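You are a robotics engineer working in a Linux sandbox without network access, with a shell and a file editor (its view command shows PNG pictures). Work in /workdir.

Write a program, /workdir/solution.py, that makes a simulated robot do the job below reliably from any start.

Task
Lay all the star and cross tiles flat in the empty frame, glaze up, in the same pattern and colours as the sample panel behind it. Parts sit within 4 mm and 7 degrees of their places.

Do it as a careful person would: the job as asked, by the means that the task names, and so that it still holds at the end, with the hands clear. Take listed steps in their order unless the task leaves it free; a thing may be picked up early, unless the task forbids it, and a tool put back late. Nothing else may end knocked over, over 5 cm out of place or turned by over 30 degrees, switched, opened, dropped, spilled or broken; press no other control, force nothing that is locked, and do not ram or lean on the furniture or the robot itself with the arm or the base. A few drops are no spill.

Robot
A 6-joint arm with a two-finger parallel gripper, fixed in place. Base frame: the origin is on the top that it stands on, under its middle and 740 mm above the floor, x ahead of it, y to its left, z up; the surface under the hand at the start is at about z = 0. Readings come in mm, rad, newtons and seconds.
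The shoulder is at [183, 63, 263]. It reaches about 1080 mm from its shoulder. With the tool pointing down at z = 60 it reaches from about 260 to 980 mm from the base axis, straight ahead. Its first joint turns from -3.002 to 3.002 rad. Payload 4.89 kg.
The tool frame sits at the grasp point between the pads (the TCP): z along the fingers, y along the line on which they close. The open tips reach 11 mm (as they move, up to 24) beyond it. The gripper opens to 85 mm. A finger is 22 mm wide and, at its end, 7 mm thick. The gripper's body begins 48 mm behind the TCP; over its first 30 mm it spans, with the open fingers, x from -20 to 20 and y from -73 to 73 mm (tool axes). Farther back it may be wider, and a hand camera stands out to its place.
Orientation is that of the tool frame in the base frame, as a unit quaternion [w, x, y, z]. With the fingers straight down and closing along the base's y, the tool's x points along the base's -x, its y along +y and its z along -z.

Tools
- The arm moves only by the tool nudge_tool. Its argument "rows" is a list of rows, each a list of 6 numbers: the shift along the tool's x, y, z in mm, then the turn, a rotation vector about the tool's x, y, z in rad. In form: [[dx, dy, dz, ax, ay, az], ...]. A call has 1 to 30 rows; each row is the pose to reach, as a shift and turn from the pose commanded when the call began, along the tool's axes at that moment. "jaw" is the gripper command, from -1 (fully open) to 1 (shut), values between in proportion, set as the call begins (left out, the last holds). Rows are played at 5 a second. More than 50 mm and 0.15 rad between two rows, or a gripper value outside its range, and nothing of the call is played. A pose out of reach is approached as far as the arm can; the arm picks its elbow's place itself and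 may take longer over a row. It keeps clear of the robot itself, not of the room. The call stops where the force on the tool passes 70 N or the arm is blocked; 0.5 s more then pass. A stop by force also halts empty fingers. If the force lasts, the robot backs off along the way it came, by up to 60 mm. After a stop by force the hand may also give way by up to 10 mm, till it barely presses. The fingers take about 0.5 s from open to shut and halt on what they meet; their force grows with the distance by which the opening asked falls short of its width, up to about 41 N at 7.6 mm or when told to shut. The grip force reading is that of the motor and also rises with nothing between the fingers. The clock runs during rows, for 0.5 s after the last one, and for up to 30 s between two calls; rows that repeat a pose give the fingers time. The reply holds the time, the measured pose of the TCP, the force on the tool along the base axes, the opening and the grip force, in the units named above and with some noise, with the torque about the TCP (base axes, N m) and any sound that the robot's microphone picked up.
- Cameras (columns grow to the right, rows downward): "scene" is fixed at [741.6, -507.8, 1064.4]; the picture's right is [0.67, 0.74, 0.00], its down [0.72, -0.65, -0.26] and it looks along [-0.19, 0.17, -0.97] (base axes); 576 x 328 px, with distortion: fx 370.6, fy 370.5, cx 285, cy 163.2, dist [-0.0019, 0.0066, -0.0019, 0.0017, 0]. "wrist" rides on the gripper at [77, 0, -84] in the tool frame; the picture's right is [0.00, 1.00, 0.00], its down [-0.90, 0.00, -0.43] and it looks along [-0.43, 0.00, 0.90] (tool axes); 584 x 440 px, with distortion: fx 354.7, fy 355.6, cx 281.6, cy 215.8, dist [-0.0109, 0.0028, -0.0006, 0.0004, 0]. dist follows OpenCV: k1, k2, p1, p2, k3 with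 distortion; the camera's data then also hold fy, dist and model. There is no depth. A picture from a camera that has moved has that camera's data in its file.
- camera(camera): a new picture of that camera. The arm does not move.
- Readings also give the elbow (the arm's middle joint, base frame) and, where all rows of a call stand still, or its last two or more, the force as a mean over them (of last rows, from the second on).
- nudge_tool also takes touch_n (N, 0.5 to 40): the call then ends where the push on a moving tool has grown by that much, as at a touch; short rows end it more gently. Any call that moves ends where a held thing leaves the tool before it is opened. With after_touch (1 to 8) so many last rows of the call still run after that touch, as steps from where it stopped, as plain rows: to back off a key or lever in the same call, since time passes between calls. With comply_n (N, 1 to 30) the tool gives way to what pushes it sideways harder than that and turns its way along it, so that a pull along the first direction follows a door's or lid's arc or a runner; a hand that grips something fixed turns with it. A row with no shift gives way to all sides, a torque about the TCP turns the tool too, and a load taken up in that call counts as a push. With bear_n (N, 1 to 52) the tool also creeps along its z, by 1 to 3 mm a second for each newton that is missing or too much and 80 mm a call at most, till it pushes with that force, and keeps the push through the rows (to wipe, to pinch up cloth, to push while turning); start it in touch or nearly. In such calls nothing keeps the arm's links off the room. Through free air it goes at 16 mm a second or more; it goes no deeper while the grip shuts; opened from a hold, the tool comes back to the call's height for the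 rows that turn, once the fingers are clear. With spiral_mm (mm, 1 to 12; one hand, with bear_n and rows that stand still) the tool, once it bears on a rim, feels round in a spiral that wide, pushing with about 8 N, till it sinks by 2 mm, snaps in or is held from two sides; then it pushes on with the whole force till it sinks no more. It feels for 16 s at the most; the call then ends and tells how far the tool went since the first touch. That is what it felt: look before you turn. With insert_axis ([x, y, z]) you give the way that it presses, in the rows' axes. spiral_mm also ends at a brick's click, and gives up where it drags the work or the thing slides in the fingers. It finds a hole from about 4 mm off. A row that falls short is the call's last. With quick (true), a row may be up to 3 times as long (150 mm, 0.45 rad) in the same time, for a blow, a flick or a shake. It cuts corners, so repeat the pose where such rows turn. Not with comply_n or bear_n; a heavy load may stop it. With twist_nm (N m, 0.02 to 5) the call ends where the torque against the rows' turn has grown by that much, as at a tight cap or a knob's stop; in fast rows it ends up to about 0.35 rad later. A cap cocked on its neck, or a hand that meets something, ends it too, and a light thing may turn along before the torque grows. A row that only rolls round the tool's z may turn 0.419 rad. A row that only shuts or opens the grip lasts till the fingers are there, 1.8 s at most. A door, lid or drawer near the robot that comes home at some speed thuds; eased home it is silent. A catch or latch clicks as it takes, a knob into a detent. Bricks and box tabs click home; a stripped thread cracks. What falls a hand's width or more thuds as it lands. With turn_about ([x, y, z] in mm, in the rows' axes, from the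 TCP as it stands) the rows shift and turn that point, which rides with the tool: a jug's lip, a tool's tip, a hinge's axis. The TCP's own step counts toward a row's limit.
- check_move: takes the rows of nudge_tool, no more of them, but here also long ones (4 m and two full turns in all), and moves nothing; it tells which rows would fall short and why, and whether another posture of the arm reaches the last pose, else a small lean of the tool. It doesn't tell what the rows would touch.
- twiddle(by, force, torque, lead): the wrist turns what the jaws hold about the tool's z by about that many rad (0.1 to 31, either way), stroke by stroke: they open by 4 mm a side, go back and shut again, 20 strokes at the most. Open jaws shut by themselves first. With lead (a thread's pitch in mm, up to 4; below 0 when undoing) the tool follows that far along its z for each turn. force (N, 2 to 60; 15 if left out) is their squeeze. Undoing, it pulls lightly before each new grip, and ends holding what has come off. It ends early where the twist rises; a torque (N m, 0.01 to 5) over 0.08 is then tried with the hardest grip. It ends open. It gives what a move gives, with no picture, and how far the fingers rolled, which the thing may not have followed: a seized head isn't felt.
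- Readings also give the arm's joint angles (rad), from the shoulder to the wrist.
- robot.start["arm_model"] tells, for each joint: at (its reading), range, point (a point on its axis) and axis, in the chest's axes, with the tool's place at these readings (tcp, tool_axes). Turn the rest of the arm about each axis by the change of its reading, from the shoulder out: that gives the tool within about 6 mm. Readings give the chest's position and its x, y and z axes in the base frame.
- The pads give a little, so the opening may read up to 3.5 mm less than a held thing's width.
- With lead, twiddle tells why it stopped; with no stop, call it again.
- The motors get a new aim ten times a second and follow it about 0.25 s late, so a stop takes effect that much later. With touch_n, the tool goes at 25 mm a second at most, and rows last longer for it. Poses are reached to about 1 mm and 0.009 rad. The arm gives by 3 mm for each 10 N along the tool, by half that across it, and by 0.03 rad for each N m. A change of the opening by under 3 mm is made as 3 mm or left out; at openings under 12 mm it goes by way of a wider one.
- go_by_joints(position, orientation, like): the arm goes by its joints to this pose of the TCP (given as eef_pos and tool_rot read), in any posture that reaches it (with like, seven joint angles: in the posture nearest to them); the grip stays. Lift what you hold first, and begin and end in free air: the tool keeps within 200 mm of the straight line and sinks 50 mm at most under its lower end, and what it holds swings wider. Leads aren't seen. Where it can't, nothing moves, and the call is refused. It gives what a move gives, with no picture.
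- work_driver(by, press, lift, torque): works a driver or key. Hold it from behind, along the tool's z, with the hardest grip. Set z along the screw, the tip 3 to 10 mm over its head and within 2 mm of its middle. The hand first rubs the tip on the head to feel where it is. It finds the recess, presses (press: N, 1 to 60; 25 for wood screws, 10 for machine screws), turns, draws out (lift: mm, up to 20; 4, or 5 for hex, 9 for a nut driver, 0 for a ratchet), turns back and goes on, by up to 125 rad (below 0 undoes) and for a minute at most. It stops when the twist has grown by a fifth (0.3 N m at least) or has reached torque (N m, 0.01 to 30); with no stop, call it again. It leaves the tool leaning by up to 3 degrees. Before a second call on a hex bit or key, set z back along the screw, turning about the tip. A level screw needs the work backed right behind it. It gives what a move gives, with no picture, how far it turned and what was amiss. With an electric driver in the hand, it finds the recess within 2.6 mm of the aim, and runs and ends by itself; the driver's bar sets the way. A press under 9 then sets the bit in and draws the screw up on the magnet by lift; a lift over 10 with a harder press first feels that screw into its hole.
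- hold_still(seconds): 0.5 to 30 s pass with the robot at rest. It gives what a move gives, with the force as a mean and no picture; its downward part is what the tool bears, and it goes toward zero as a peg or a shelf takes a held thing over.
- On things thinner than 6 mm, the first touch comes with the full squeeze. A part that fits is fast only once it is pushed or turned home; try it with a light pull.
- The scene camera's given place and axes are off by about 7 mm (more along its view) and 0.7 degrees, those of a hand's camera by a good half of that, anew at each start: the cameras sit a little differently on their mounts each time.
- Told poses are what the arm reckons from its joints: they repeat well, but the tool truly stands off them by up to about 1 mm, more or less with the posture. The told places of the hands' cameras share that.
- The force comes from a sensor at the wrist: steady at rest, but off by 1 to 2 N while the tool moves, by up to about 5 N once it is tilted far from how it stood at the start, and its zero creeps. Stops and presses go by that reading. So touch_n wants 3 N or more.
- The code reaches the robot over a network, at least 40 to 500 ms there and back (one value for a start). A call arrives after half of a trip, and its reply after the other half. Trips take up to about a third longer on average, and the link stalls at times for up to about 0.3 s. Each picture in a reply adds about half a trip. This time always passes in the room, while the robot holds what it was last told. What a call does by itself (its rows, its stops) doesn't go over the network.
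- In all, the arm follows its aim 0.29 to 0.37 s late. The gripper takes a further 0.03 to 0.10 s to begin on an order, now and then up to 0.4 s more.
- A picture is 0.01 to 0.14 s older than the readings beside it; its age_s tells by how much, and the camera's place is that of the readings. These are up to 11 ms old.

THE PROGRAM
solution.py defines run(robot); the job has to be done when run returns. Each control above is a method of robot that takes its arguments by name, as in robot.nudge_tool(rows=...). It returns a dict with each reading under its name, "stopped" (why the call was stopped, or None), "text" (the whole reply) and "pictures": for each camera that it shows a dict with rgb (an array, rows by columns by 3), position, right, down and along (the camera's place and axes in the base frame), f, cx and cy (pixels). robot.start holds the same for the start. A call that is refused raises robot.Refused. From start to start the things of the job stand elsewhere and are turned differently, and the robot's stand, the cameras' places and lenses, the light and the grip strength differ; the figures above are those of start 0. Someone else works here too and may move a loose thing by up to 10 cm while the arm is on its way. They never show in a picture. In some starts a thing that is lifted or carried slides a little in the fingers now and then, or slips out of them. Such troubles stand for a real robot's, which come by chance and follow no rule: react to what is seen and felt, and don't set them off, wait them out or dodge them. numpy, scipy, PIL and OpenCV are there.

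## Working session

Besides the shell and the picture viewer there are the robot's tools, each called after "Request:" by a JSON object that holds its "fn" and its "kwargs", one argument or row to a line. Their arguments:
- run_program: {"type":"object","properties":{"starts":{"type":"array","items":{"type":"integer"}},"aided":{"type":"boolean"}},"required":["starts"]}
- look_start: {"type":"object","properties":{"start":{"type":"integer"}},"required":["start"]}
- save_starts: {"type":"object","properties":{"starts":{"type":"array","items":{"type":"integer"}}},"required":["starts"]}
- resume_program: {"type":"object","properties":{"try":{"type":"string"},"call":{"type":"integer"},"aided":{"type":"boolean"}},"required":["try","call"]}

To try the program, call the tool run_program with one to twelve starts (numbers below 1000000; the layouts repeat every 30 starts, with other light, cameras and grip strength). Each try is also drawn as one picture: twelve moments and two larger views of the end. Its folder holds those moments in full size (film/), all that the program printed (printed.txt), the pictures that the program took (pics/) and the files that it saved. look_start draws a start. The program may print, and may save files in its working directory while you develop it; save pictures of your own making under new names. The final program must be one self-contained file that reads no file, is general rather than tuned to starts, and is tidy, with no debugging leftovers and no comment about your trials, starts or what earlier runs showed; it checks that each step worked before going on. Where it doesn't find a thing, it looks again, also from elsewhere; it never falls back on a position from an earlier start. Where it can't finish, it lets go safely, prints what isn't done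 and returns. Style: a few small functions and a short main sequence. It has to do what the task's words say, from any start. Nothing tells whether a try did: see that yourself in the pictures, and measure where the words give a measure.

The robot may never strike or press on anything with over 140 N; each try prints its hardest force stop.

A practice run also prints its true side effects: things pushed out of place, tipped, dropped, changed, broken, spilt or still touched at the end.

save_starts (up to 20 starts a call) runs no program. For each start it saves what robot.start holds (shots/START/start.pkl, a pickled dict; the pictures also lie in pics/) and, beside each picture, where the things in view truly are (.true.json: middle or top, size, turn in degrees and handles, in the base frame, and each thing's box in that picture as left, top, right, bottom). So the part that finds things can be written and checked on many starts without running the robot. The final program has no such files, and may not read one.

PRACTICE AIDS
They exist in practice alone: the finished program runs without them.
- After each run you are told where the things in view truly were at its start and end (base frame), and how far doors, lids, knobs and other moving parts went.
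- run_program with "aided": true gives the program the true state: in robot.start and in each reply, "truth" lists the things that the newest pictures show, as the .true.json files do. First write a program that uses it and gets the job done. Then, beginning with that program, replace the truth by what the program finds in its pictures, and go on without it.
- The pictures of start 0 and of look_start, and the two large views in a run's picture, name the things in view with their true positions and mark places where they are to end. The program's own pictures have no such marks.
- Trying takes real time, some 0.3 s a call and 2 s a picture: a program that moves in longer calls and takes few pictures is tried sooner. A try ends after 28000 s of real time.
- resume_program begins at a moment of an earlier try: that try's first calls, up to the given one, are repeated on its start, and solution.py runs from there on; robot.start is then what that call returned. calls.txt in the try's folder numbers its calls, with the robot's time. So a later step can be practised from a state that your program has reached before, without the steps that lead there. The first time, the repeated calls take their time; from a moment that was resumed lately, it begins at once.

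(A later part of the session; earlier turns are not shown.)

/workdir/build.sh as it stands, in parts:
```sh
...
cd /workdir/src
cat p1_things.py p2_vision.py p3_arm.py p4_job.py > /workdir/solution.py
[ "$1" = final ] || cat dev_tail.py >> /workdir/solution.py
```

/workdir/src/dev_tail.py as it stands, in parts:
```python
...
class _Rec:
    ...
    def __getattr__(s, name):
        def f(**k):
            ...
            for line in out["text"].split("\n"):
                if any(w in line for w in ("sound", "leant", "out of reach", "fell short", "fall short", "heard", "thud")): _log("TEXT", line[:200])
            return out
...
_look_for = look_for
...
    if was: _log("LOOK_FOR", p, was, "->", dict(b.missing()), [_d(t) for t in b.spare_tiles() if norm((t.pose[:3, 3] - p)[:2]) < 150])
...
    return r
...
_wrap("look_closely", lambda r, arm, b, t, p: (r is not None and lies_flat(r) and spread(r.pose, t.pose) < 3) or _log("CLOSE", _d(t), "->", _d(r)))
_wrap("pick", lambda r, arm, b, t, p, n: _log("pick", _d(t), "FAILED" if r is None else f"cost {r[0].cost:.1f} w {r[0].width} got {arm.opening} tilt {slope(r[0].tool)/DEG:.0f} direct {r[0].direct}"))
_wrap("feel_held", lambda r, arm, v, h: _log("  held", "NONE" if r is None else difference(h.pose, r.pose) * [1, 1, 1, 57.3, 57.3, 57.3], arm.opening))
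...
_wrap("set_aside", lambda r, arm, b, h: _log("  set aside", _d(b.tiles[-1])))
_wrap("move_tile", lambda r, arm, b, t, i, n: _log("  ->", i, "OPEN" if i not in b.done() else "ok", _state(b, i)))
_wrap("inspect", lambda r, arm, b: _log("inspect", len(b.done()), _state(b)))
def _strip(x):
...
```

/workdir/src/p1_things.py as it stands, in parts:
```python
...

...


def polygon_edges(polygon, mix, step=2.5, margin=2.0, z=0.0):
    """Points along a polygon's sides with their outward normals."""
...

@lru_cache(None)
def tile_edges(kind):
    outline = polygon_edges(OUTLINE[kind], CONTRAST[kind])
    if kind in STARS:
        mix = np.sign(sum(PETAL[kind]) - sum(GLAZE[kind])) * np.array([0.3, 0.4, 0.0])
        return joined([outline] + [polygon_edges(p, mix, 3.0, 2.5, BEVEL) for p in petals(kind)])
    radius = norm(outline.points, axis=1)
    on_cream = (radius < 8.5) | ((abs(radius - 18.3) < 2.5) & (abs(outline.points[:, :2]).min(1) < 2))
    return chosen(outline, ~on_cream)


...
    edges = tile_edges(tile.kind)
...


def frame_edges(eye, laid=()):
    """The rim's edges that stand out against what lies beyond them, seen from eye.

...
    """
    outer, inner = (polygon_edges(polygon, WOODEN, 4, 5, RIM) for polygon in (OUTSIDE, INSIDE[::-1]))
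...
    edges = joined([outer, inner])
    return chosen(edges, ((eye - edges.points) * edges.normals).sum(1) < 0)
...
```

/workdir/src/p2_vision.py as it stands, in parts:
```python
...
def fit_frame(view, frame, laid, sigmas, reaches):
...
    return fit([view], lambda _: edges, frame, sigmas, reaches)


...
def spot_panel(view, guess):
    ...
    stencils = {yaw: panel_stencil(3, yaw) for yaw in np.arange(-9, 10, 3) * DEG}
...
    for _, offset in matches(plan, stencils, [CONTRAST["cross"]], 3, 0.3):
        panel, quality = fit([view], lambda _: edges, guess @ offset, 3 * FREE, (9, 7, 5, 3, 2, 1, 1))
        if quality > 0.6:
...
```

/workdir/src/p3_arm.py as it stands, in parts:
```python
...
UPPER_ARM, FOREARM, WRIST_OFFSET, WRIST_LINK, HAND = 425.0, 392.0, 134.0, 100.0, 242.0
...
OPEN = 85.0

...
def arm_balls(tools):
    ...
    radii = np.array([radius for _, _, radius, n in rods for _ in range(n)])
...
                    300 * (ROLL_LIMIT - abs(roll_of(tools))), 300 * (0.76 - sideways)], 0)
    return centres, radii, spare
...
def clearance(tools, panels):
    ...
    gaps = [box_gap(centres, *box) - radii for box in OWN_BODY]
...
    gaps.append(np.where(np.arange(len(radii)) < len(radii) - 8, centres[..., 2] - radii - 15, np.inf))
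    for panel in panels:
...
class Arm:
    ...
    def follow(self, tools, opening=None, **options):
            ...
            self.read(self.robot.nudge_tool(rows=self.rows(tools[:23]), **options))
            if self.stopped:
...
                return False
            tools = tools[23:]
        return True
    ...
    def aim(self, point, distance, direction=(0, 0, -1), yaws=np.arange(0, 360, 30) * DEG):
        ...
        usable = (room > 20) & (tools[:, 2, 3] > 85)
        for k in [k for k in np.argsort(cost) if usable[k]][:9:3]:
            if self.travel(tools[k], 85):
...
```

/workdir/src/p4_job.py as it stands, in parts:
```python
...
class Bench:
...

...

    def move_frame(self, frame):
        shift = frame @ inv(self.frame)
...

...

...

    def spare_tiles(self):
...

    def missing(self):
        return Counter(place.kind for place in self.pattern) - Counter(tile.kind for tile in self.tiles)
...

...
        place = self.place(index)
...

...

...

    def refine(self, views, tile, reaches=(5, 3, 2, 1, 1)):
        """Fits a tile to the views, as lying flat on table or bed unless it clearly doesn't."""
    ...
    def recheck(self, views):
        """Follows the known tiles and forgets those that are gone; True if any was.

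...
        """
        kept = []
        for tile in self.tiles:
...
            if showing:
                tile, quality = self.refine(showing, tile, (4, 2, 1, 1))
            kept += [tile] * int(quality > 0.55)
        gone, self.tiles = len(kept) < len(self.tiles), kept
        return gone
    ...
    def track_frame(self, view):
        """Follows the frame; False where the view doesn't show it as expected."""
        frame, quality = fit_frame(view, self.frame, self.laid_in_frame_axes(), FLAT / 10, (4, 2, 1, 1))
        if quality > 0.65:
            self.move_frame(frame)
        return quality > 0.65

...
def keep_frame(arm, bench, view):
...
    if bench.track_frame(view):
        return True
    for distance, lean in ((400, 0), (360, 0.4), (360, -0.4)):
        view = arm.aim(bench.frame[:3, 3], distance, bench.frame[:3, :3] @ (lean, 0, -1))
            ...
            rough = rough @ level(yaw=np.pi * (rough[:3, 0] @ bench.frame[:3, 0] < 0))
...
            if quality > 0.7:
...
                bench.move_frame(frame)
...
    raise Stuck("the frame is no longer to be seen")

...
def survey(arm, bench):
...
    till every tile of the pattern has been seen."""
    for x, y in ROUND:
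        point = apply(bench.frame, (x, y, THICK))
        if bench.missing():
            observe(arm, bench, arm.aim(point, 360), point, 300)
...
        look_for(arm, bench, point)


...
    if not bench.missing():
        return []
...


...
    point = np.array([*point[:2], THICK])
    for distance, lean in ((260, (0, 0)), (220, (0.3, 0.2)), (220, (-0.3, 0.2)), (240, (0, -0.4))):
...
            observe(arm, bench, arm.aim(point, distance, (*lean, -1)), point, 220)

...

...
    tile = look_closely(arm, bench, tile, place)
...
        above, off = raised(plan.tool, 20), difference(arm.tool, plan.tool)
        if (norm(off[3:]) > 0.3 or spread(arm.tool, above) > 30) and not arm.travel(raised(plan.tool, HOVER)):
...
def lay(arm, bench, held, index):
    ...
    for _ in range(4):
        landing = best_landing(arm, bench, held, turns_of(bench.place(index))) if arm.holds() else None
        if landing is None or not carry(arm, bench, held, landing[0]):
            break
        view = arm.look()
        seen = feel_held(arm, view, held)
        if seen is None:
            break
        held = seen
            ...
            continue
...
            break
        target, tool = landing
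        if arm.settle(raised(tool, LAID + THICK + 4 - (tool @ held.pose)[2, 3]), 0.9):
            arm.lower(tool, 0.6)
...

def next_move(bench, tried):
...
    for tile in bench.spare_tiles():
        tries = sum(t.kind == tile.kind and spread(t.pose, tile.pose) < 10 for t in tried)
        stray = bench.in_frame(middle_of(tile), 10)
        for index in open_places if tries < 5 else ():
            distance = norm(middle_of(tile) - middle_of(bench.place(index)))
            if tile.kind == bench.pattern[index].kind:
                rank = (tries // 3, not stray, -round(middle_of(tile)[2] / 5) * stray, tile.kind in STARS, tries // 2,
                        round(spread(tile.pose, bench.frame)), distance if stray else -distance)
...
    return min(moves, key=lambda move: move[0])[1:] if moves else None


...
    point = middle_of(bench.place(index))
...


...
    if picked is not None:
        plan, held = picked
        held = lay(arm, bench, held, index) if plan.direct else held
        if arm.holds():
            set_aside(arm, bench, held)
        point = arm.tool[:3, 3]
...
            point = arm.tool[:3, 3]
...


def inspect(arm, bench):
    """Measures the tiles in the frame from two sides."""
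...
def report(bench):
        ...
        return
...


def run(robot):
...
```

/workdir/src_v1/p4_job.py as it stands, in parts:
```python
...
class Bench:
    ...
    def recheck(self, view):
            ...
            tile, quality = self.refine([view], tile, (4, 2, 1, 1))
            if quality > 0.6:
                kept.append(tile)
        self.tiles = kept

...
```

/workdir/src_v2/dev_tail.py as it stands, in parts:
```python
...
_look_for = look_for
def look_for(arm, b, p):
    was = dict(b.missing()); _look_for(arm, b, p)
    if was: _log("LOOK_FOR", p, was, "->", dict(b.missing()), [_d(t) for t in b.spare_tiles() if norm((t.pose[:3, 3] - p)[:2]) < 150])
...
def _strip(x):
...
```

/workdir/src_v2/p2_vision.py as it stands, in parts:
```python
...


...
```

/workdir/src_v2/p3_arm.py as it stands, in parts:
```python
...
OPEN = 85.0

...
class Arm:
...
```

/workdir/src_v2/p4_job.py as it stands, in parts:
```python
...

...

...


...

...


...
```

```bash
cd /workdir && cp -r src src_v2 && python3 - <<'E'
import re
def sub(f,a,b):
    s=open(f).read(); assert s.count(a)==1,(f,a,s.count(a)); open(f,'w').write(s.replace(a,b))
P1,P2,P3,P4=[f'src/{n}.py' for n in ('p1_things','p2_vision','p3_arm','p4_job')]

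# --- models
sub(P1,'''@lru_cache(None)
def panel_edges():
    return joined([Edges(apply(T, e.points), e.normals @ T[:3, :3].T, e.mixes)
                   for T, e in ((place.pose, tile_edges(place.kind)) for place in CROSS_PLACES)])


def frame_edges(eye, laid=()):
    """The rim's edges that stand out against what lies beyond them, seen from eye.

    Inner edges next to the middles of laid tiles are left out.  All is in the frame's axes.
    """
    outer, inner = (polygon_edges(polygon, WOODEN, 4, 5, RIM) for polygon in (OUTSIDE, INSIDE[::-1]))
    for middle in laid:
        inner = chosen(inner, norm(inner.points - middle, axis=1) > 48)
''','''def posed_edges(tile):
    edges = tile_edges(tile.kind)
    return Edges(apply(tile.pose, edges.points), edges.normals @ tile.pose[:3, :3].T, edges.mixes)


def frame_edges(eye, laid=()):
    """The rim's edges that stand out against what lies beyond them, seen from eye.

    Inner edges next to laid tiles are left out.  All is in the frame's axes.
    """
    outer, inner = (polygon_edges(polygon, WOODEN, 4, 5, RIM) for polygon in (OUTSIDE, INSIDE[::-1]))
    for tile in laid:
        inner = chosen(inner, norm(inner.points - middle_of(tile), axis=1) > 48)
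''')
sub(P1,'''def polygon_edges(''','''def gap_between(a, b):
    """The narrowest gap between two outlines; below zero where they overlap."""
    return min(distance_outside(a[:, :2], b).min(), distance_outside(b[:, :2], a).min())


def polygon_edges(''')
sub(P2,'''    edges = frame_edges(apply(inv(frame), view.eye), [apply(inv(frame), middle) for middle in laid])
    return fit([view], lambda _: edges, frame, sigmas, reaches)
''','''    """Fits the frame by its rim or, where little of that shows, by the tiles in it too (given in its axes)."""
    edges = frame_edges(apply(inv(frame), view.eye), laid)
    if view.shows(apply(frame, edges.points)).sum() < 50:
        edges = joined([edges] + [posed_edges(tile) for tile in laid])
    return fit([view], lambda _: edges, frame, sigmas, reaches)
''')
sub(P2,'''    for _, offset in matches(plan, stencils, [CONTRAST["cross"]], 3, 0.3):
        panel, quality = fit([view], lambda _: panel_edges(), guess''','''    edges = joined([posed_edges(place) for place in CROSS_PLACES])
    for _, offset in matches(plan, stencils, [CONTRAST["cross"]], 3, 0.3):
        panel, quality = fit([view], lambda _: edges, guess''')

# --- arm
sub(P3,'''SPAN, ROLL_LIMIT = (150.0, 800.0), 2.88    # shoulder to wrist; last joint
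OWN_BODY = [((-125, -245, 60), (152, 115, 102)), ((-10, -70, 0), (130, 70, 330))]
''','''SPAN, SWING_LIMIT, ROLL_LIMIT = (150.0, 800.0), 2.1, 2.88    # shoulder to wrist; first and last joint
OWN_BODY = [((-125, -245, 60), (152, 115, 102)), ((-10, -70, 0), (130, 70, 330))]    # plate and column
POST, POST_BERTH = (-57.0, -188.0), 65.0    # the post on the plate, and how far the robot keeps from it
''')
sub(P3,'''    sideways = abs((tools[:, :3, 2] * side).sum(1))
    spare = np.min([span - SPAN[0], SPAN[1] - span, out - 60,
''','''    sideways, swing = abs((tools[:, :3, 2] * side).sum(1)), abs(np.arctan2(ahead[:, 1], ahead[:, 0]))
    spare = np.min([span - SPAN[0], SPAN[1] - span, out - 60, 300 * (SWING_LIMIT - swing),
''')
sub(P3,'''    gaps.append(np.where(np.arange''','''    gaps.append(norm(centres[..., :2] - POST, axis=-1) - POST_BERTH - radii)
    gaps.append(np.where(np.arange''')
sub(P3,'''            if self.stopped:
                return False
''','''            if self.stopped:
                self.read(self.robot.hold_still(seconds=0.5))
                return False
''')
sub(P3,"if usable[k]][:3]:","if usable[k]][:9:3]:")

# --- bench
sub(P4,'''    def move_frame(self, frame):''','''    def laid_in_frame_axes(self):
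        return [Tile(t.kind, inv(self.frame) @ t.pose) for t in self.laid()]

    def move_frame(self, frame):''')
s=open(P4).read()
a=s.index("    def sits(self"); b=s.index("    def missing(self")
s=s[:a]+'''    def seated(self, share):
        """The tiles that lie within this share of the tolerance round a place, by place."""
        return {k: t for t in self.laid() for k in range(len(self.pattern))
                if (np.array(self.offset(t, k)) < share * np.array(TOLERANCE)).all()}

    def done(self):
        """The tiles that are well seated and don't crowd a place that is still empty, by place."""
        seated = self.seated(0.75)
        holes = [outline_of(self.place(k)) for k in range(len(self.pattern)) if k not in seated]
        return {k: t for k, t in seated.items() if all(gap_between(outline_of(t), hole) > -0.2 for hole in holes)}

    def spare_tiles(self):
        done = self.done().values()
        return [t for t in self.tiles if not any(t is other for other in done)]

'''+s[b:]
a=s.index("    def refine(self")
s=s[:a]+'''    def snug(self, index):
        """A place of the pattern, shifted a little where that keeps it clear of its neighbours."""
        place = self.place(index)
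        outline = outline_of(place)
        others = [other for other, top in self.solids(middle_of(place)) if top > FLOOR and gap_between(other, outline) < 4]

        def merit(shift):
            return min([1.3] + [gap_between(other, outline + shift) for other in others]) - 0.2 * norm(shift)

        steps = np.linspace(-1.6, 1.6, 9)
        return Tile(place.kind, pose(max(((x, y, 0) for x in steps for y in steps), key=merit)) @ place.pose)

'''+s[a:]
open(P4,'w').write(s)
sub(P4,'''        """Follows the known tiles and forgets those that are gone; True if any was."""
        kept = []
        for tile in self.tiles:
            showing = [view for view in views if self.shown(view, tile)]
            tile, quality = self.refine(showing, tile, (4, 2, 1, 1)) if showing else (tile, 1)
            kept += [tile] * int(quality > 0.55)
''','''        """Follows the known tiles and forgets those that are gone; True if any was.

        A single view from afar only tells whether a tile is still there.
        """
        kept = []
        for tile in self.tiles:
            showing, quality = [view for view in views if self.shown(view, tile)], 1.0
            if len(showing) == 1 and norm(showing[0].eye - middle_of(tile)) > 240:
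                seen, quality = fit_tile(showing, tile, FLAT, (4, 2, 1, 1))
                showing = showing if quality < 0.6 or spread(seen.pose, tile.pose) > 3.5 else []
            if showing:
                tile, quality = self.refine(showing, tile, (4, 2, 1, 1))
            kept += [tile] * int(quality > 0.55)
''')
sub(P4,"fit_frame(view, self.frame, map(middle_of, self.laid()), FLAT / 10,","fit_frame(view, self.frame, self.laid_in_frame_axes(), FLAT / 10,")
sub(P4,'''    """True if a view shows the frame where it was.  Otherwise looks for it from higher up."""
    if bench.track_frame(view):
        return True
    places = [middle_of(bench.place(k)) for k in range(len(bench.pattern))]
''','''    """True if the frame is where it was.  Where a view doesn't show that, looks for it from higher up."""
    if bench.track_frame(view):
        return True
''')
sub(P4,'''            frame, quality = fit_frame(view, rough, apply(rough @ inv(bench.frame), places), FLAT, (8, 4, 2, 1, 1))
            if quality > 0.7:
                bench.move_frame(frame)
                return False
''','''            frame, quality = fit_frame(view, rough, bench.laid_in_frame_axes(), FLAT, (8, 4, 2, 1, 1))
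            if quality > 0.7:
                moved = norm(difference(bench.frame, frame) * [1, 1, 1, 150, 150, 150])
                bench.move_frame(frame)
                return moved < 1.5
''')
sub(P4,'''    """Looks round the table, and then into the frame, till every tile of the pattern has been seen."""
''','''    """Looks round the table, then wherever the scene camera hints at a tile, and last into the frame,
    till every tile of the pattern has been seen."""
''')
sub(P4,'''    for x in (-70, 70):
        look_for(arm, bench, apply(bench.frame, (x, 0, 0)))
''','''    for point in hints(arm, bench) + [apply(bench.frame, (x, 0, 0)) for x in (-70, 70)]:
        look_for(arm, bench, point)


def hints(arm, bench):
    """Points where the scene camera shows something like a missing tile."""
    if not bench.missing():
        return []
    scene = View(arm.robot.camera(camera="scene")["pictures"]["scene"])
    scene.erase(apply(bench.sample, np.c_[OUTSIDE, np.zeros(4)]))
    points = [middle_of(t) for t in spot_tiles(scene, bench.frame[:3, 3], 560, THICK, list(bench.missing()))]
    return [p for p in points if all(norm((middle_of(t) - p)[:2]) > 45 for t in bench.tiles)][:4]
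''')

# --- handling
sub(P4,'''def pick(arm, bench, tile, place):
    """Picks a tile up.  Returns (plan, tile in the tool's axes) or None."""
    tile = look_closely(arm, bench, tile, place)
    for plan in plan_grips(arm, bench, tile, place)[:12] if tile else ():
''','''def pick(arm, bench, tile, place, tries):
    """Picks a tile up, in another way after each failed try.  Returns (plan, tile in the tool's axes) or None."""
    tile = look_closely(arm, bench, tile, place)
    plans = plan_grips(arm, bench, tile, place) if tile else []
    for plan in (plans[2 * tries:] + plans[:2 * tries])[:12]:
''')
sub(P4,'''        landing = best_landing(arm, bench, held, turns_of(bench.place(index)))
        if landing is None or slope(landing[1]) > 15 * DEG:
            break
        target, tool = landing
        if norm(difference(arm.tool, tool)[3:]) > 0.3:
            continue
''','''        landing = best_landing(arm, bench, held, turns_of(bench.snug(index)))
        if landing is None or slope(landing[1]) > 15 * DEG or not carry(arm, bench, held, landing[0]):
            break
        target, tool = landing
''')
sub(P4,'''    """(tile, place index) to go on with: strays in the frame first, then crosses, then the stars between them."""
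    moves, open_places = [], bench.open_places()
''','''    """(tile, place, tries so far) to go on with: strays in the frame first, then crosses, then the stars."""
    moves, open_places = [], sorted(set(range(len(bench.pattern))) - set(bench.done()))
''')
sub(P4,"moves.append((rank, tile, index))","moves.append((rank, tile, index, tries))")
s=open(P4).read()
a=s.index("def move_tile("); b=s.index("def inspect(")
s=s[:a]+'''def look_at_place(arm, bench, index):
    """Backs off from a place and checks the tiles there."""
    point = middle_of(bench.place(index))
    above = level(*(point - 15 * arm.tool[:3, 0] - arm.tool[:3, 3])[:2], 85 - arm.tool[2, 3]) @ arm.tool
    observe(arm, bench, arm.look() if arm.travel(above) else arm.aim(point, 220), point, 150)


def move_tile(arm, bench, tile, index, tries):
    """One try at bringing a tile to its place, a look at what came of it, and a search if the tile was lost."""
    missing, point = bench.missing(), middle_of(tile)
    picked = pick(arm, bench, tile, bench.place(index), tries)
    if picked is not None:
        plan, held = picked
        held = lay(arm, bench, held, index) if plan.direct else held
        if arm.holds():
            set_aside(arm, bench, held)
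        point = arm.tool[:3, 3]
        if plan.direct and bench.missing() == missing:
            look_at_place(arm, bench, index)
            point = arm.tool[:3, 3]
    look_for(arm, bench, point, missing)


'''+s[b:]
open(P4,'w').write(s)
sub(P4,'''def look_for(arm, bench, point):
    """Looks from close by and from several sides for missing tiles round a point."""
''','''def look_for(arm, bench, point, but=Counter()):
    """Looks from close by and from several sides round a point for the missing tiles, but for some."""
''')
sub(P4,'''        if bench.missing():
            observe(arm, bench, arm.aim(point, distance, (*lean, -1)), point, 220)''','''        if bench.missing() - but:
            observe(arm, bench, arm.aim(point, distance, (*lean, -1)), point, 220)''')
sub(P4,'''    elif bench.open_places(1):
        print("Not done: tiles not in place:", ", ".join(bench.pattern[k].kind for k in bench.open_places(1)))
    else:
        print("All tiles lie in the frame as in the sample.")
''','''        return
    seated = bench.seated(1)
    undone = [place.kind for k, place in enumerate(bench.pattern) if k not in seated]
    print("Not done: tiles not in place: " + ", ".join(undone) if undone else "All tiles lie in the frame as in the sample.")
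''')
D='src/dev_tail.py'
sub(D,'''def look_for(arm, b, p):
    was = dict(b.missing()); _look_for(arm, b, p)''','''def look_for(arm, b, p, but=Counter()):
    was = dict(b.missing() - but); _look_for(arm, b, p, but)''')
sub(D,'lambda r, arm, b, t, p: _log("pick"','lambda r, arm, b, t, p, n: _log("pick"')
sub(D,'lambda r, arm, b, t, i: _log("  ->", i, "OPEN" if i in b.open_places() else "ok"','lambda r, arm, b, t, i, n: _log("  ->", i, "OPEN" if i not in b.done() else "ok"')
sub(D,'_log("inspect", b.open_places(), _state(b))','_log("inspect", len(b.done()), _state(b))')
sub(D,'''_wrap("keep_frame", lambda r, arm, b, v: r or _log("FRAME REFOUND", b.frame[:3, 3], round(heading(b.frame) / DEG, 2)))''','''_keep = keep_frame
def keep_frame(arm, b, v):
    n = _S["n"]; r = _keep(arm, b, v)
    if _S["n"] > n: _log("FRAME REFOUND", r, b.frame[:3, 3], round(heading(b.frame) / DEG, 2))
    return r
_wrap("hints", lambda r, arm, b: r and _log("HINTS", r))''')
sub(D,'("sound", "leant",','("sound", "leant", "out of reach",')
E
./build.sh && python3 -c "import solution" && sed -n '/^def lay(/,/^def free_spots/p' src/p4_job.py
```

```text
def lay(arm, bench, held, index):
    """Lays the held tile in its place.  Returns the tile as it is held where that can't be done."""
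    for _ in range(4):
        landing = best_landing(arm, bench, held, turns_of(bench.place(index))) if arm.holds() else None
        if landing is None or not carry(arm, bench, held, landing[0]):
            break
        view = arm.look()
        seen = feel_held(arm, view, held)
        if seen is None:
            break
        held = seen
        outline = outline_of(Tile(held.kind, arm.tool @ held.pose))
        view.hide(np.vstack([outline + [0, 0, 1], outline - [0, 0, THICK]]))
        if not keep_frame(arm, bench, view):
            continue
        landing = best_landing(arm, bench, held, turns_of(bench.snug(index)))
        if landing is None or slope(landing[1]) > 15 * DEG or not carry(arm, bench, held, landing[0]):
            break
        target, tool = landing
        if arm.settle(raised(tool, LAID + THICK + 4 - (tool @ held.pose)[2, 3]), 0.9):
            arm.lower(tool, 0.6)
        if arm.holds() and arm.tool[2, 3] - tool[2, 3] < 3:
            let_go(arm, bench, Tile(held.kind, inv(arm.tool) @ target))
            return None
        arm.rise(20)
    return held


def free_spots(bench):
```

```bash
cd /workdir && ./build.sh final && cp solution.py my/cur.py && ./build.sh && cat shots/9/pics/*scene*.true.json | head -c 900; echo; cat > my/t18.py <<'E'
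import sys,numpy as np,pickle,glob,json,cv2,time
sys.path.insert(0,'my'); import replay
np.set_printoptions(suppress=True,precision=1,linewidth=200)
m=replay.load('my/cur.py'); ims=[]
for k in range(20):
    s=pickle.load(open(f'shots/{k}/start.pkl','rb')); p=s['pictures']['scene']
    for a in ('position','right','down','along','dist'): p[a]=np.array(p[a],float)
    v=m.View(p); tr=json.load(open(glob.glob(f'shots/{k}/pics/*scene*.true.json')[0]))
    tr=tr if isinstance(tr,list) else tr.get('things',tr)
    sc,fr=m.spot_frame(v); t0=time.time()
    found=list(m.spot_tiles(v,fr[:3,3],560,m.THICK,list(m.STARS+m.CROSSES))); dt=time.time()-t0
    miss=[];tot=0
    for t in tr:
        kind=t['name'].split()[0]
        if kind not in m.OUTLINE: continue
        tot+=1; c=np.array(t.get('middle'))[:2]
        if not any(f.kind==kind and np.linalg.norm(m.middle_of(f)[:2]-c)<45 for f in found): miss.append(kind)
    print(k,tot,'missed',miss,'cands',len(found),round(dt,1))
    post=np.array([[*m.POST,z] for z in range(100,700,25)])
    if v.shows(post).any(): ims.append(cv2.resize(replay.draw(v,[(post,(0,0,255))],1,.6),(400,228)))
ims+= [ims[0]*0]*(-len(ims)%3)
cv2.imwrite('my/o.png',np.vstack([np.hstack(ims[i:i+3]) for i in range(0,len(ims),3)]))
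E
python3 my/t18.py
```

```text
{"time_s": 0.0, "things": [{"name": "tile frame", "centre": [184.0, 566.0, 13.0], "size": [277.0, 197.0, 25.0], "yaw": 45.0, "tilt": 0, "foot_top_z": [0.0, 25.0], "box": [232, 83, 347, 195]}, {"name": "corner tile", "centre": [9.0, 603.0, 7.0], "size": [37.0, 37.0, 14.0], "yaw": 41.0, "tilt": 0, "foot_top_z": [0.0, 14.0], "box": [308, 81, 319, 97]}, {"name": "corner tile", "centre": [28.0, 677.0, 7.0], "size": [37.0, 37.0, 14.0], "yaw": 24.0, "tilt": 0, "foot_top_z": [0.0, 14.0], "box": [332, 93, 346, 106]}, {"name": "corner tile", "centre": [107.0, 682.0, 7.0], "size": [37.0, 37.0, 14.0], "yaw": 37.0, "tilt": 0, "foot_top_z": [0.0, 14.0], "box": [327, 115, 339, 130]}, {"name": "corner tile", "centre": [113.0, 762.0, 7.0], "size": [37.0, 37.0, 14.0], "yaw": 55.0, "tilt": 0, "foot_top_z": [0.0, 14.0], "box": [355, 123, 365, 140]}, {"name": "edge tile", "centre": [344.0, 715.0, 7.0], "sizeTraceback (most recent call last):
  File "/workdir/my/t18.py", line 16, in <module>
    tot+=1; c=np.array(t.get('middle'))[:2]
              ~~~~~~~~~~~~~~~~~~~~~~~~~^^^^
IndexError: too many indices for array: array is 0-dimensional, but 1 were indexed
```

```bash
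cd /workdir && cat > my/t19.py <<'E'
import sys,numpy as np,pickle,time
sys.path.insert(0,'my'); import replay
np.set_printoptions(suppress=True,precision=1,linewidth=200,sign=' ')
d=sys.argv[1]; new=replay.load('my/cur.py')
m=replay.load(d+'/solution.py'); m._log=lambda *a:None
kf=m.keep_frame
def keep(arm,bench,view):
    if arm.holds():
        b=new.Bench(bench.frame.copy()); b.pattern=bench.pattern; b.tiles=list(bench.tiles)
        e=new.frame_edges(new.apply(new.inv(b.frame),view.eye),b.laid_in_frame_axes()); n=view.shows(new.apply(b.frame,e.points)).sum()
        f,q=new.fit_frame(view,b.frame,b.laid_in_frame_axes(),new.FLAT/10,(4,2,1,1))
        f0,q0=m.fit_frame(view,bench.frame,map(m.middle_of,bench.laid()),m.FLAT/10,(4,2,1,1))
        t0=time.time(); k=min(range(18),key=lambda k:np.linalg.norm((new.middle_of(b.place(k))-arm.tool[:3,3])[:2])); sn=b.snug(k)
        at=arm.tool[:3,3]
        print(m._S['n'],'laid',len(b.laid()),'rim pts',n,'new',round(q,2),(new.apply(f@new.inv(b.frame),at)-at)[:2],'old',round(q0,2),(new.apply(f0@new.inv(b.frame),at)-at)[:2],'snug',(sn.pose-b.place(k).pose)[:2,3],round(time.time()-t0,2),len(b.done()))
    return kf(arm,bench,view)
m.keep_frame=keep
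try: m.run(replay.Fake(d,int(sys.argv[2])))
except replay.End: pass
E
(python3 my/t19.py runs/007_start9 505 > my/o4.txt &  python3 my/t19.py runs/007_start4 400 > my/o0.txt; wait); cat my/o4.txt; echo; cat my/o0.txt
```

```text
62 laid 0 rim pts 42 new 1.0 [-0.5 -0.1] old 1.0 [-0.5 -0.1] snug [ 0.  0.] 0.0 0
84 laid 1 rim pts 44 new 1.0 [-0.6  0.3] old 1.0 [-0.6  0.3] snug [ 0.  0.] 0.0 1
105 laid 2 rim pts 38 new 1.0 [ 0.5 -0.8] old 1.0 [ 0.5 -0.8] snug [ 0.  0.] 0.0 2
126 laid 3 rim pts 42 new 0.93 [-0.4 -1. ] old 1.0 [-0.4 -0.8] snug [ 0.  0.] 0.0 2
148 laid 4 rim pts 52 new 1.0 [ 0.9 -1.8] old 1.0 [ 0.9 -1.8] snug [ 0.  0.] 0.0 3
170 laid 5 rim pts 52 new 1.0 [-0.2 -0.5] old 1.0 [-0.2 -0.5] snug [ 0.  0.] 0.01 4
194 laid 6 rim pts 50 new 0.99 [ 0.3 -0.3] old 0.99 [ 0.3 -0.3] snug [ 0.  0.] 0.01 6
219 laid 7 rim pts 34 new 0.88 [ 0.2 -0.6] old 0.97 [ 1.  -0.8] snug [ 0.  0.] 0.01 5
259 laid 8 rim pts 36 new 0.65 [-0.2 -0.2] old 1.0 [-0.7 -0.2] snug [ 0.  0.] 0.0 7
285 laid 9 rim pts 39 new 0.92 [-0.2 -0.5] old 1.0 [ 0.2  0. ] snug [ 0.  0.] 0.01 8
308 laid 10 rim pts 35 new 0.91 [ 0.1 -0.6] old 1.0 [ 0.  -0.4] snug [ 0.  0.] 0.01 8
374 laid 11 rim pts 50 new 0.91 [ 0.1 -0.5] old 0.91 [ 0.1 -0.5] snug [ 0.  0.] 0.01 9
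396 laid 12 rim pts 40 new 0.93 [-0.4 -0.2] old 1.0 [-0.2  0. ] snug [ 0.4  0.4] 0.02 10
419 laid 13 rim pts 19 new 0.86 [-0.3 -0.8] old 1.0 [-0.2  0.1] snug [ 0.4  1.6] 0.01 10
442 laid 14 rim pts 30 new 0.77 [ 0.7 -0.5] old 1.0 [-0.1  0.2] snug [ 0.4  0.4] 0.02 12
474 laid 15 rim pts 35 new 0.87 [-0.2 -0.4] old 1.0 [-0.2 -0. ] snug [ 0.4  0.8] 0.01 15
495 laid 16 rim pts 0 new 0.89 [ 0.2  0.4] old 0.0 [ 0. -0.] snug [ 0.   0.4] 0.02 16
499 laid 16 rim pts 0 new 0.89 [-0.3 -0.4] old 0.0 [-0.  0.] snug [ 0.   0.4] 0.02 16
503 laid 16 rim pts 0 new 0.91 [-0.4  0.1] old 0.0 [ 0.  0.] snug [ 0.   0.4] 0.02 16

38 laid 0 rim pts 40 new 0.94 [ 0.3 -0.4] old 0.94 [ 0.3 -0.4] snug [ 0.  0.] 0.0 0
53 laid 1 rim pts 81 new 0.93 [-0.9  0.8] old 0.93 [-0.9  0.8] snug [ 0.  0.] 0.0 1
69 laid 2 rim pts 20 new 0.89 [-0.2 -0.2] old 1.0 [-0.2  0. ] snug [ 0.  0.] 0.0 2
83 laid 3 rim pts 42 new 0.9 [ 0.5 -0.2] old 0.99 [ 0.8 -0.2] snug [ 0.  0.] 0.0 3
101 laid 4 rim pts 42 new 0.84 [-0.2  0.3] old 1.0 [-0.1  0.3] snug [ 0.  0.] 0.0 4
117 laid 5 rim pts 43 new 0.84 [ 0.3  0.8] old 0.98 [ 0.3  0.8] snug [ 0.  0.] 0.0 5
131 laid 6 rim pts 52 new 1.0 [-0.1 -1.1] old 1.0 [-0.1 -1.1] snug [ 0.  0.] 0.01 6
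146 laid 7 rim pts 53 new 1.0 [-0.1  1. ] old 1.0 [-0.1  1. ] snug [ 0.  0.] 0.01 7
160 laid 8 rim pts 35 new 0.83 [-0.6 -1.1] old 1.0 [-0.9 -1.1] snug [ 0.  0.] 0.0 8
174 laid 9 rim pts 27 new 0.86 [ 0.2  0.2] old 1.0 [-0.1  0.5] snug [ 0.  0.] 0.01 9
188 laid 10 rim pts 35 new 0.85 [ 0.5  0.9] old 1.0 [ 0.5  0.8] snug [ 0.  0.] 0.01 9
204 laid 11 rim pts 51 new 1.0 [ 0.6 -0.8] old 1.0 [ 0.6 -0.8] snug [ 0.  0.] 0.01 10
217 laid 12 rim pts 25 new 0.81 [ 0.4  0.2] old 0.99 [ 0.1 -0. ] snug [-0.8 -0.8] 0.02 11
223 laid 12 rim pts 23 new 0.86 [-0.1 -0.1] old 1.0 [-0.  -0.1] snug [-0.8 -0.8] 0.02 11
238 laid 13 rim pts 26 new 0.92 [-0.2  0.3] old 1.0 [ 0.   0.3] snug [ 0.  0.] 0.02 13
261 laid 14 rim pts 27 new 0.83 [ 1.  -0.1] old 0.99 [ 0.  -0.1] snug [ 0.  0.] 0.02 14
284 laid 15 rim pts 34 new 0.84 [-0.8 -0.1] old 1.0 [ 0.2  0.4] snug [ 0.4  0. ] 0.02 15
298 laid 16 rim pts 38 new 0.75 [-0.6 -0.4] old 0.98 [-0.1 -0.3] snug [ 0.  0.] 0.02 16
322 laid 17 rim pts 38 new 0.83 [-0.6  0.4] old 1.0 [ 0.   0.5] snug [ 0.8  0. ] 0.02 17
All tiles lie in the frame as in the sample.
```

```bash
cd /workdir && sed -i "s/t.get('middle')/t['centre']/" my/t18.py && python3 my/t18.py; cat > my/t20.py <<'E'
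import sys,numpy as np,pickle,time,cv2
sys.path.insert(0,'my'); import replay
np.set_printoptions(suppress=True,precision=2,linewidth=200,sign=' ')
d='runs/007_start9'
m,L=replay.state(d,200); arm,b,calls=L['arm'],L['bench'],L['calls']
print('mount',m.difference(np.eye(4),arm.mount)*[1,1,1,1e3,1e3,1e3],'frame',b.frame[:2,3])
for i,(n,k,o) in enumerate(calls[:200]):
    if n!='camera' or i<65: continue
    v=replay.view_at(m,arm,calls,i+1)
    if not b.in_frame(v.eye,120): continue
    f,q=m.fit_frame(v,b.frame,[m.middle_of(b.place(k)) for k in range(18)],m.FLAT/10,(4,2,1,1))
    e=m.frame_edges(m.apply(m.inv(f),v.eye),[m.middle_of(b.place(k)) for k in range(18)])
    out=[]
    for k in range(4):
        p=b.place(k)
        if m.in_full_view(v,p,.85):
            t,qq=m.fit_tile([v],p,m.FLAT,(4,2,1,1))
            if qq>.6: out.append(f"{k}:{(m.middle_of(t)-m.middle_of(p))[:2]} q{qq:.2f} eye{(v.eye-m.middle_of(p)).round()}")
    print(i+1,'frame',(f-b.frame)[:2,3],round(q,2),v.shows(m.apply(f,e.points)).sum(),' '.join(out))
E
python3 my/t20.py
```

```text
0 15 missed ['white', 'yellow', 'blue'] cands 30 0.9
1 15 missed ['corner', 'corner', 'corner', 'corner', 'edge', 'edge', 'edge', 'edge', 'white', 'yellow', 'blue', 'blue', 'yellow'] cands 15 0.8
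2 15 missed ['yellow'] cands 37 0.8
3 15 missed ['corner', 'yellow', 'white'] cands 26 0.9
4 15 missed [] cands 35 0.9
5 15 missed ['white'] cands 26 0.8
6 15 missed ['white', 'yellow', 'blue'] cands 30 0.8
7 15 missed [] cands 29 0.8
8 15 missed ['white'] cands 36 0.8
9 15 missed ['yellow'] cands 30 0.8
10 15 missed ['white'] cands 30 0.7
11 15 missed [] cands 34 0.8
12 15 missed ['white'] cands 31 0.8
13 15 missed [] cands 35 0.8
14 15 missed ['white'] cands 30 0.8
15 15 missed [] cands 33 0.9
16 15 missed [] cands 38 0.8
17 15 missed ['white', 'yellow'] cands 25 0.7
18 15 missed ['white'] cands 28 0.8
19 15 missed ['blue', 'blue', 'yellow'] cands 28 0.7
mount [ 1.8  0.1 -3.2  0.9  1.7  2.1] frame [ 184.8  566.3]
68 frame [-0.5  0.2] 1.0 100 0:[ 0.3  1.5] q0.97 eye[ 43. -45. 144.]
70 frame [-0.3  0.4] 0.99 134 0:[ 0.7  1.7] q0.88 eye[-10.  13. 246.]
72 frame [-0.3  0.3] 0.91 83 0:[ 0.6  1.6] q0.96 eye[-67.  12. 197.]
74 frame [ 0.  -0.4] 0.99 116 0:[ 0.4  1.3] q0.90 eye[ 71. -34. 185.]
76 frame [-0.1 -0.2] 1.0 104 0:[ 0.7  1.1] q0.92 eye[-11.  13. 226.]
78 frame [ 0.  0.] 0.0 55 
84 frame [-0.2 -0.2] 0.8 44 
89 frame [-0.8  0. ] 0.99 99 1:[-0.7  1.3] q0.98 eye[ 42. -45. 144.]
91 frame [-0.5 -0. ] 0.97 139 1:[-0.5  1.1] q0.94 eye[-10.  13. 246.]
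93 frame [-0.8  0. ] 1.0 94 1:[-0.8  1.1] q0.93 eye[-69.  11. 197.]
95 frame [ 0.1 -0.5] 0.98 184 1:[-0.3  1.1] q0.93 eye[ 71. -33. 185.]
97 frame [-0.7  0.4] 0.98 160 1:[-0.7  1.5] q0.88 eye[-42.  66. 216.]
99 frame [ 0.  0.] 0.0 0 
105 frame [-0.  0.] 0.86 42 
110 frame [-0.  0.] 1.0 84 3:[ 1.2  0.6] q0.98 eye[-46. -44. 142.]
112 frame [ 0.1  0.1] 0.94 122 0:[ 0.5  2. ] q0.87 eye[-80. 103. 245.] 3:[ 1.2  0.5] q0.86 eye[  12.   11.  245.]
114 frame [ 0.2  0.2] 0.98 222 0:[ 0.7  1.8] q0.94 eye[-160.   56.  185.] 3:[ 1.4  0.4] q0.95 eye[-68. -36. 185.]
116 frame [ 0.5 -0.1] 1.0 93 3:[ 1.5  0.4] q0.93 eye[  69.   10.  197.]
118 frame [-0.4  0.6] 1.0 108 0:[ 0.4  2.3] q0.87 eye[-80. 166. 216.] 3:[ 1.3  0.5] q0.88 eye[  12.   73.  216.]
120 frame [ 0.  0.] 0.0 2 
126 frame [-0.4 -0.4] 0.86 42 
131 frame [-0.9  0.1] 1.0 99 1:[-1.5  1.6] q0.83 eye[-136.  137.  143.] 2:[ 0.  -0.4] q0.99 eye[-44.  45. 143.]
133 frame [-0.3 -0.4] 0.94 139 1:[-0.8  1.1] q0.87 eye[-82.  81. 246.] 2:[-0.1 -0.3] q0.91 eye[ 10. -12. 246.]
135 frame [-0.3 -0.5] 0.89 116 1:[-1.   1.1] q0.90 eye[-82.  81. 205.] 2:[-0.1 -0.4] q0.96 eye[ 10. -11. 205.]
137 frame [-0.2 -0.6] 1.0 89 1:[-0.5  0.9] q0.93 eye[-53.  31. 197.] 2:[ 0.1 -0.4] q0.97 eye[ 39. -61. 197.]
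139 frame [ 0.4  2.3] 0.95 137 0:[ 1.2  4.4] q0.87 eye[  67.  331.  203.] 2:[-0.  0.] q0.98 eye[  10.   90.  203.]
142 frame [-0.1  0.1] 0.2 39 
148 frame [-0.  0.] 1.0 82 0:[ 0.8  1.4] q0.99 eye[-96.   1. 128.] 3:[ 1.3  0.3] q0.98 eye[ -4. -91. 128.]
153 frame [-0.1  0.1] 0.99 80 0:[ 0.6  1.6] q0.99 eye[-91.   4. 143.] 3:[ 1.2  0.5] q0.99 eye[  1. -89. 143.]
155 frame [ 0.1  0.1] 0.96 140 0:[ 0.8  1.6] q0.88 eye[-34.  57. 245.] 3:[ 1.4  0.3] q0.94 eye[ 58. -35. 245.]
157 frame [ 0.2  0.3] 0.99 173 0:[ 1.   1.7] q0.97 eye[-114.   11.  185.] 1:[-0.5  0.9] q0.83 eye[-263. -137.  185.] 3:[ 1.5  0.6] q0.97 eye[-22. -81. 185.]
159 frame [ 0.3 -0. ] 0.92 129 0:[ 1.2  1.5] q0.94 eye[  23.   57.  198.] 3:[ 1.8  0.1] q0.91 eye[115. -36. 198.]
161 frame [-0.   0.4] 0.95 138 0:[ 0.6  2.3] q0.85 eye[-34. 122. 217.] 3:[ 1.3  0.8] q0.92 eye[  58.   29.  217.]
163 frame [ 0.  0.] 0.0 0 
170 frame [-0.1 -0.1] 1.0 69 0:[ 0.7  1.3] q0.94 eye[ 93.  -4. 128.]
176 frame [-0.  -0.1] 1.0 92 0:[ 0.9  1.4] q0.95 eye[  90.    0.  142.]
178 frame [-0.4  0.1] 0.9 199 0:[ 0.8  1.7] q0.93 eye[  35.   60.  245.] 1:[-0.8  0.8] q0.88 eye[-114.  -88.  245.] 3:[ 1.4  0.3] q0.91 eye[127. -32. 245.]
180 frame [-0.2  0.2] 0.99 104 0:[ 0.6  1.7] q0.92 eye[-21.  58. 198.]
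182 frame [-0.   0.1] 0.98 148 0:[ 0.5  1.8] q0.89 eye[ 117.   12.  185.] 3:[ 1.7  0.2] q0.85 eye[209. -80. 185.]
184 frame [-0.3  0.4] 0.91 134 0:[ 0.7  2.2] q0.81 eye[   4.  112.  216.] 1:[-0.9  1. ] q0.91 eye[-146.  -36.  216.]
186 frame [ 0. -0.] 1.0 28 
194 frame [ 0.1  0.1] 0.95 71 3:[ 1.5  0.4] q0.97 eye[ -1.  97. 126.]
```

View /workdir/my/o.png

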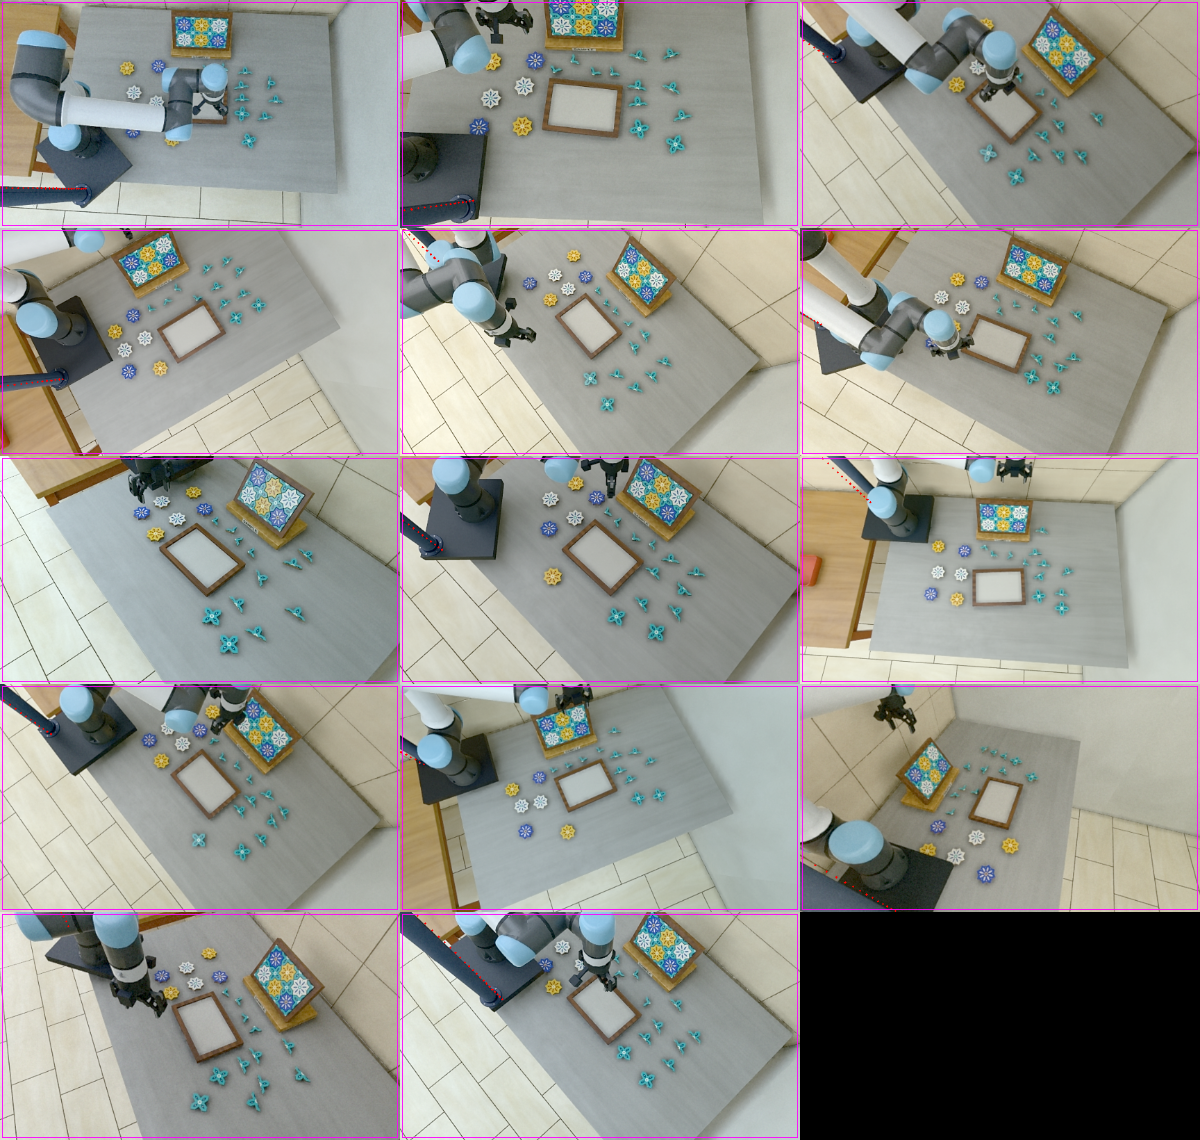

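```bash
cd /workdir && python3 - <<'E'
def sub(f,a,b):
    s=open(f).read(); assert s.count(a)==1,(f,a,s.count(a)); open(f,'w').write(s.replace(a,b))
P4='src/p4_job.py'
sub(P4,"hole) > -0.2 for","hole) > -0.4 for")
sub(P4,'''        if quality > 0.65:
            self.move_frame(frame)
        return quality > 0.65''','''        if quality > 0.6:
            self.move_frame(frame)
        return quality > 0.6''')
s=open(P4).read()
a=s.index("def next_move("); b=s.index("def look_at_place(")
s=s[:a]+'''def next_move(bench, tried):
    """(tile, place, tries so far) to go on with: strays in the frame first, then crosses, then the stars."""
    moves, done = [], bench.done()
    for tile in bench.spare_tiles():
        tries = sum(t.kind == tile.kind and spread(t.pose, tile.pose) < 10 for t in tried)
        stray = bench.in_frame(middle_of(tile), 10)
        for index in range(len(bench.pattern)) if tries < 5 else ():
            place = bench.place(index)
            if place.kind == tile.kind and index not in done:
                taken = any(t is not tile and overlap(place, t) > 0.1 for t in bench.tiles)
                distance = norm(middle_of(tile) - middle_of(place))
                rank = (tries // 3, taken, not stray, -round(middle_of(tile)[2] / 5) * stray, tile.kind in STARS,
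                        tries // 2, round(spread(tile.pose, bench.frame)), distance if stray else -distance)
                moves.append((rank, tile, index, tries))
    return min(moves, key=lambda move: move[0])[1:] if moves else None


'''+s[b:]
open(P4,'w').write(s)
E
./build.sh final && cp solution.py my/cur.py && ./build.sh && cat > my/t21.py <<'E'
import sys,numpy as np,pickle,glob,json,time
sys.path.insert(0,'my'); import replay
np.set_printoptions(suppress=True,precision=0,linewidth=200)
m=replay.load('my/cur.py')
class R: pass
for k in range(int(sys.argv[1]),20,2):
    s=pickle.load(open(f'shots/{k}/start.pkl','rb')); r=R(); r.start=s
    things={}
    for f in glob.glob(f'shots/{k}/pics/*.true.json'):
        for t in json.load(open(f))['things']: things[(t['name'],tuple(t['centre']))]=t
    ft=[t for t in things.values() if t['name']=='tile frame'][0]
    tiles=[]
    for t in things.values():
        kind=t['name'].split()[0]
        if kind in m.OUTLINE:
            o=m.OUTLINE[kind]; tiles.append(m.Tile(kind,m.level(*t['centre'][:2],14,t['yaw']*m.DEG)@m.level(*-(o.max(0)+o.min(0))/2)))
    fr=m.level(*ft['centre'][:2],0,ft['yaw']*m.DEG)
    if np.mean([m.apply(m.inv(fr),t.pose[:3,3])[0] for t in tiles if t.kind in m.STARS])>0: fr=fr@m.level(yaw=np.pi)
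    arm=m.Arm(r); arm.panels=[fr@m.pose((0,310,132),(62*m.DEG,0,0))]; arm.hub=fr[:3,3]
    b=m.Bench(fr); b.tiles=tiles; b.pattern=m.CROSS_PLACES+[m.Tile(*x) for x in zip(['white','yellow','blue','blue','yellow','white'],m.STAR_PLACES)]
    def follow(tools,opening=None,**o): arm.tool=tools[-1]; return True
    arm.follow=follow; arm.look=lambda:1
    fails=[]; 
    for x,y in m.ROUND:
        p=m.apply(fr,(x,y,14))
        if arm.aim(p,360) is None: fails.append((x,y))
    out=[]
    for t in tiles:
        pl=b.place([p.kind for p in b.pattern].index(t.kind)); arm.tool=m.level(*fr[:2,3],85)@m.hand_pose(np.arctan2(fr[1,3],fr[0,3]))
        ps=m.plan_grips(arm,b,t,pl); ok=[p for p in ps[:4] if arm.route(m.raised(p.tool,50),70) is not None]
        if not ok or ps[0].cost>12: out.append(f"{t.kind}{t.pose[:2,3]} n{len(ps)} ok{len(ok)} "+(f"c{ps[0].cost:.0f} t{m.slope(ps[0].tool)/m.DEG:.0f}" if ps else ''))
    print(k,'no view',fails,'|','; '.join(out))
E
(python3 my/t21.py 0 > my/o4.txt &  python3 my/t21.py 1 > my/o0.txt; wait); cat my/o4.txt my/o0.txt | sort -n
```

```text
0 no view [(-420, 30), (-250, -260)] | white[ 187. -188.] n16 ok4 c22 t38; blue[314. -84.] n58 ok4 c16 t10; blue[ 187. -334.] n48 ok4 c17 t10; yellow[201. -49.] n10 ok4 c19 t38
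1 no view [] | edge[ 890. -334.] n32 ok4 c16 t10; blue[247. -77.] n28 ok4 c18 t30
2 no view [] | edge[ 247. -906.] n6 ok4 c20 t10; edge[ 356. -864.] n32 ok4 c17 t18; edge[ 493. -871.] n4 ok4 c22 t26; yellow[ 200. -318.] n50 ok4 c17 t10; blue[ 190. -161.] n10 ok4 c20 t38
3 no view [] | edge[829. 482.] n30 ok4 c17 t18
4 no view [] | corner[400. -78.] n6 ok4 c26 t30; corner[562. -45.] n0 ok0 ; white[ 205. -186.] n18 ok4 c19 t30; blue[322. -55.] n22 ok4 c18 t10; blue[ 173. -289.] n28 ok4 c18 t18; yellow[205. -82.] n10 ok4 c19 t38
5 no view [] | edge[413. 871.] n8 ok4 c21 t18; edge[345. 933.] n4 ok4 c22 t26; blue[-19. 244.] n56 ok4 c16 t10
6 no view [] | corner[ -5. 589.] n4 ok4 c28 t38; corner[ 65. 669.] n2 ok2 c28 t45; corner[107. 748.] n0 ok0 ; edge[395. 853.] n6 ok4 c20 t10; edge[200. 938.] n14 ok4 c18 t26; blue[127. 259.] n62 ok4 c16 t10
7 no view [(-420, 30), (-250, -260)] | white[ 176. -192.] n4 ok4 c24 t38; blue[332. -73.] n46 ok4 c17 t20; blue[ 178. -300.] n34 ok4 c18 t18; yellow[216. -43.] n12 ok4 c19 t38
8 no view [] | white[110. 259.] n58 ok4 c16 t10; blue[234. 118.] n32 ok4 c18 t20
9 no view [] | edge[363. 858.] n32 ok4 c17 t18; edge[217. 956.] n8 ok4 c21 t26; blue[  1. 270.] n70 ok4 c16 t10
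10 no view [] | white[185. 256.] n66 ok4 c16 t10; blue[205.  73.] n12 ok4 c19 t38
11 no view [] | edge[ 940. -272.] n12 ok4 c20 t10
12 no view [] | corner[119. 434.] n0 ok0 ; edge[382. 856.] n32 ok4 c19 t20; edge[ 29. 750.] n18 ok4 c20 t26; yellow[145. 169.] n16 ok4 c18 t30
13 no view [] | corner[-11. 627.] n12 ok4 c22 t18; edge[418. 860.] n6 ok4 c21 t18; edge[327. 928.] n14 ok4 c22 t26; blue[ 85. 205.] n32 ok4 c18 t30
14 no view [] | edge[862. 395.] n32 ok4 c16 t10; blue[197. 149.] n28 ok4 c18 t30
15 no view [] | edge[317. 905.] n20 ok4 c21 t10; yellow[191. 164.] n30 ok4 c18 t30
16 no view [] | edge[ 955. -161.] n22 ok4 c17 t10; yellow[ 287. -170.] n74 ok4 c12 t0; blue[252. -44.] n24 ok4 c18 t30
17 no view [(-420, 30), (-250, -260)] | corner[525. -36.] n10 ok4 c23 t20; edge[731. -31.] n16 ok4 c25 t10; white[ 207. -187.] n20 ok4 c19 t30; blue[314. -49.] n38 ok4 c17 t10; blue[ 177. -330.] n48 ok4 c17 t20; yellow[192. -64.] n10 ok4 c21 t38
18 no view [] | edge[178. 876.] n10 ok4 c22 t18; edge[267. 956.] n4 ok4 c22 t26; blue[ 11. 277.] n58 ok4 c16 t10
19 no view [] | corner[ 449. -460.] n8 ok4 c23 t26; edge[ 486. -693.] n18 ok4 c14 t0; edge[ 442. -846.] n28 ok4 c19 t26; white[ 301. -142.] n64 ok4 c16 t10; yellow[ 144. -267.] n8 ok4 c23 t38; blue[ 183. -160.] n6 ok4 c22 t38
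```

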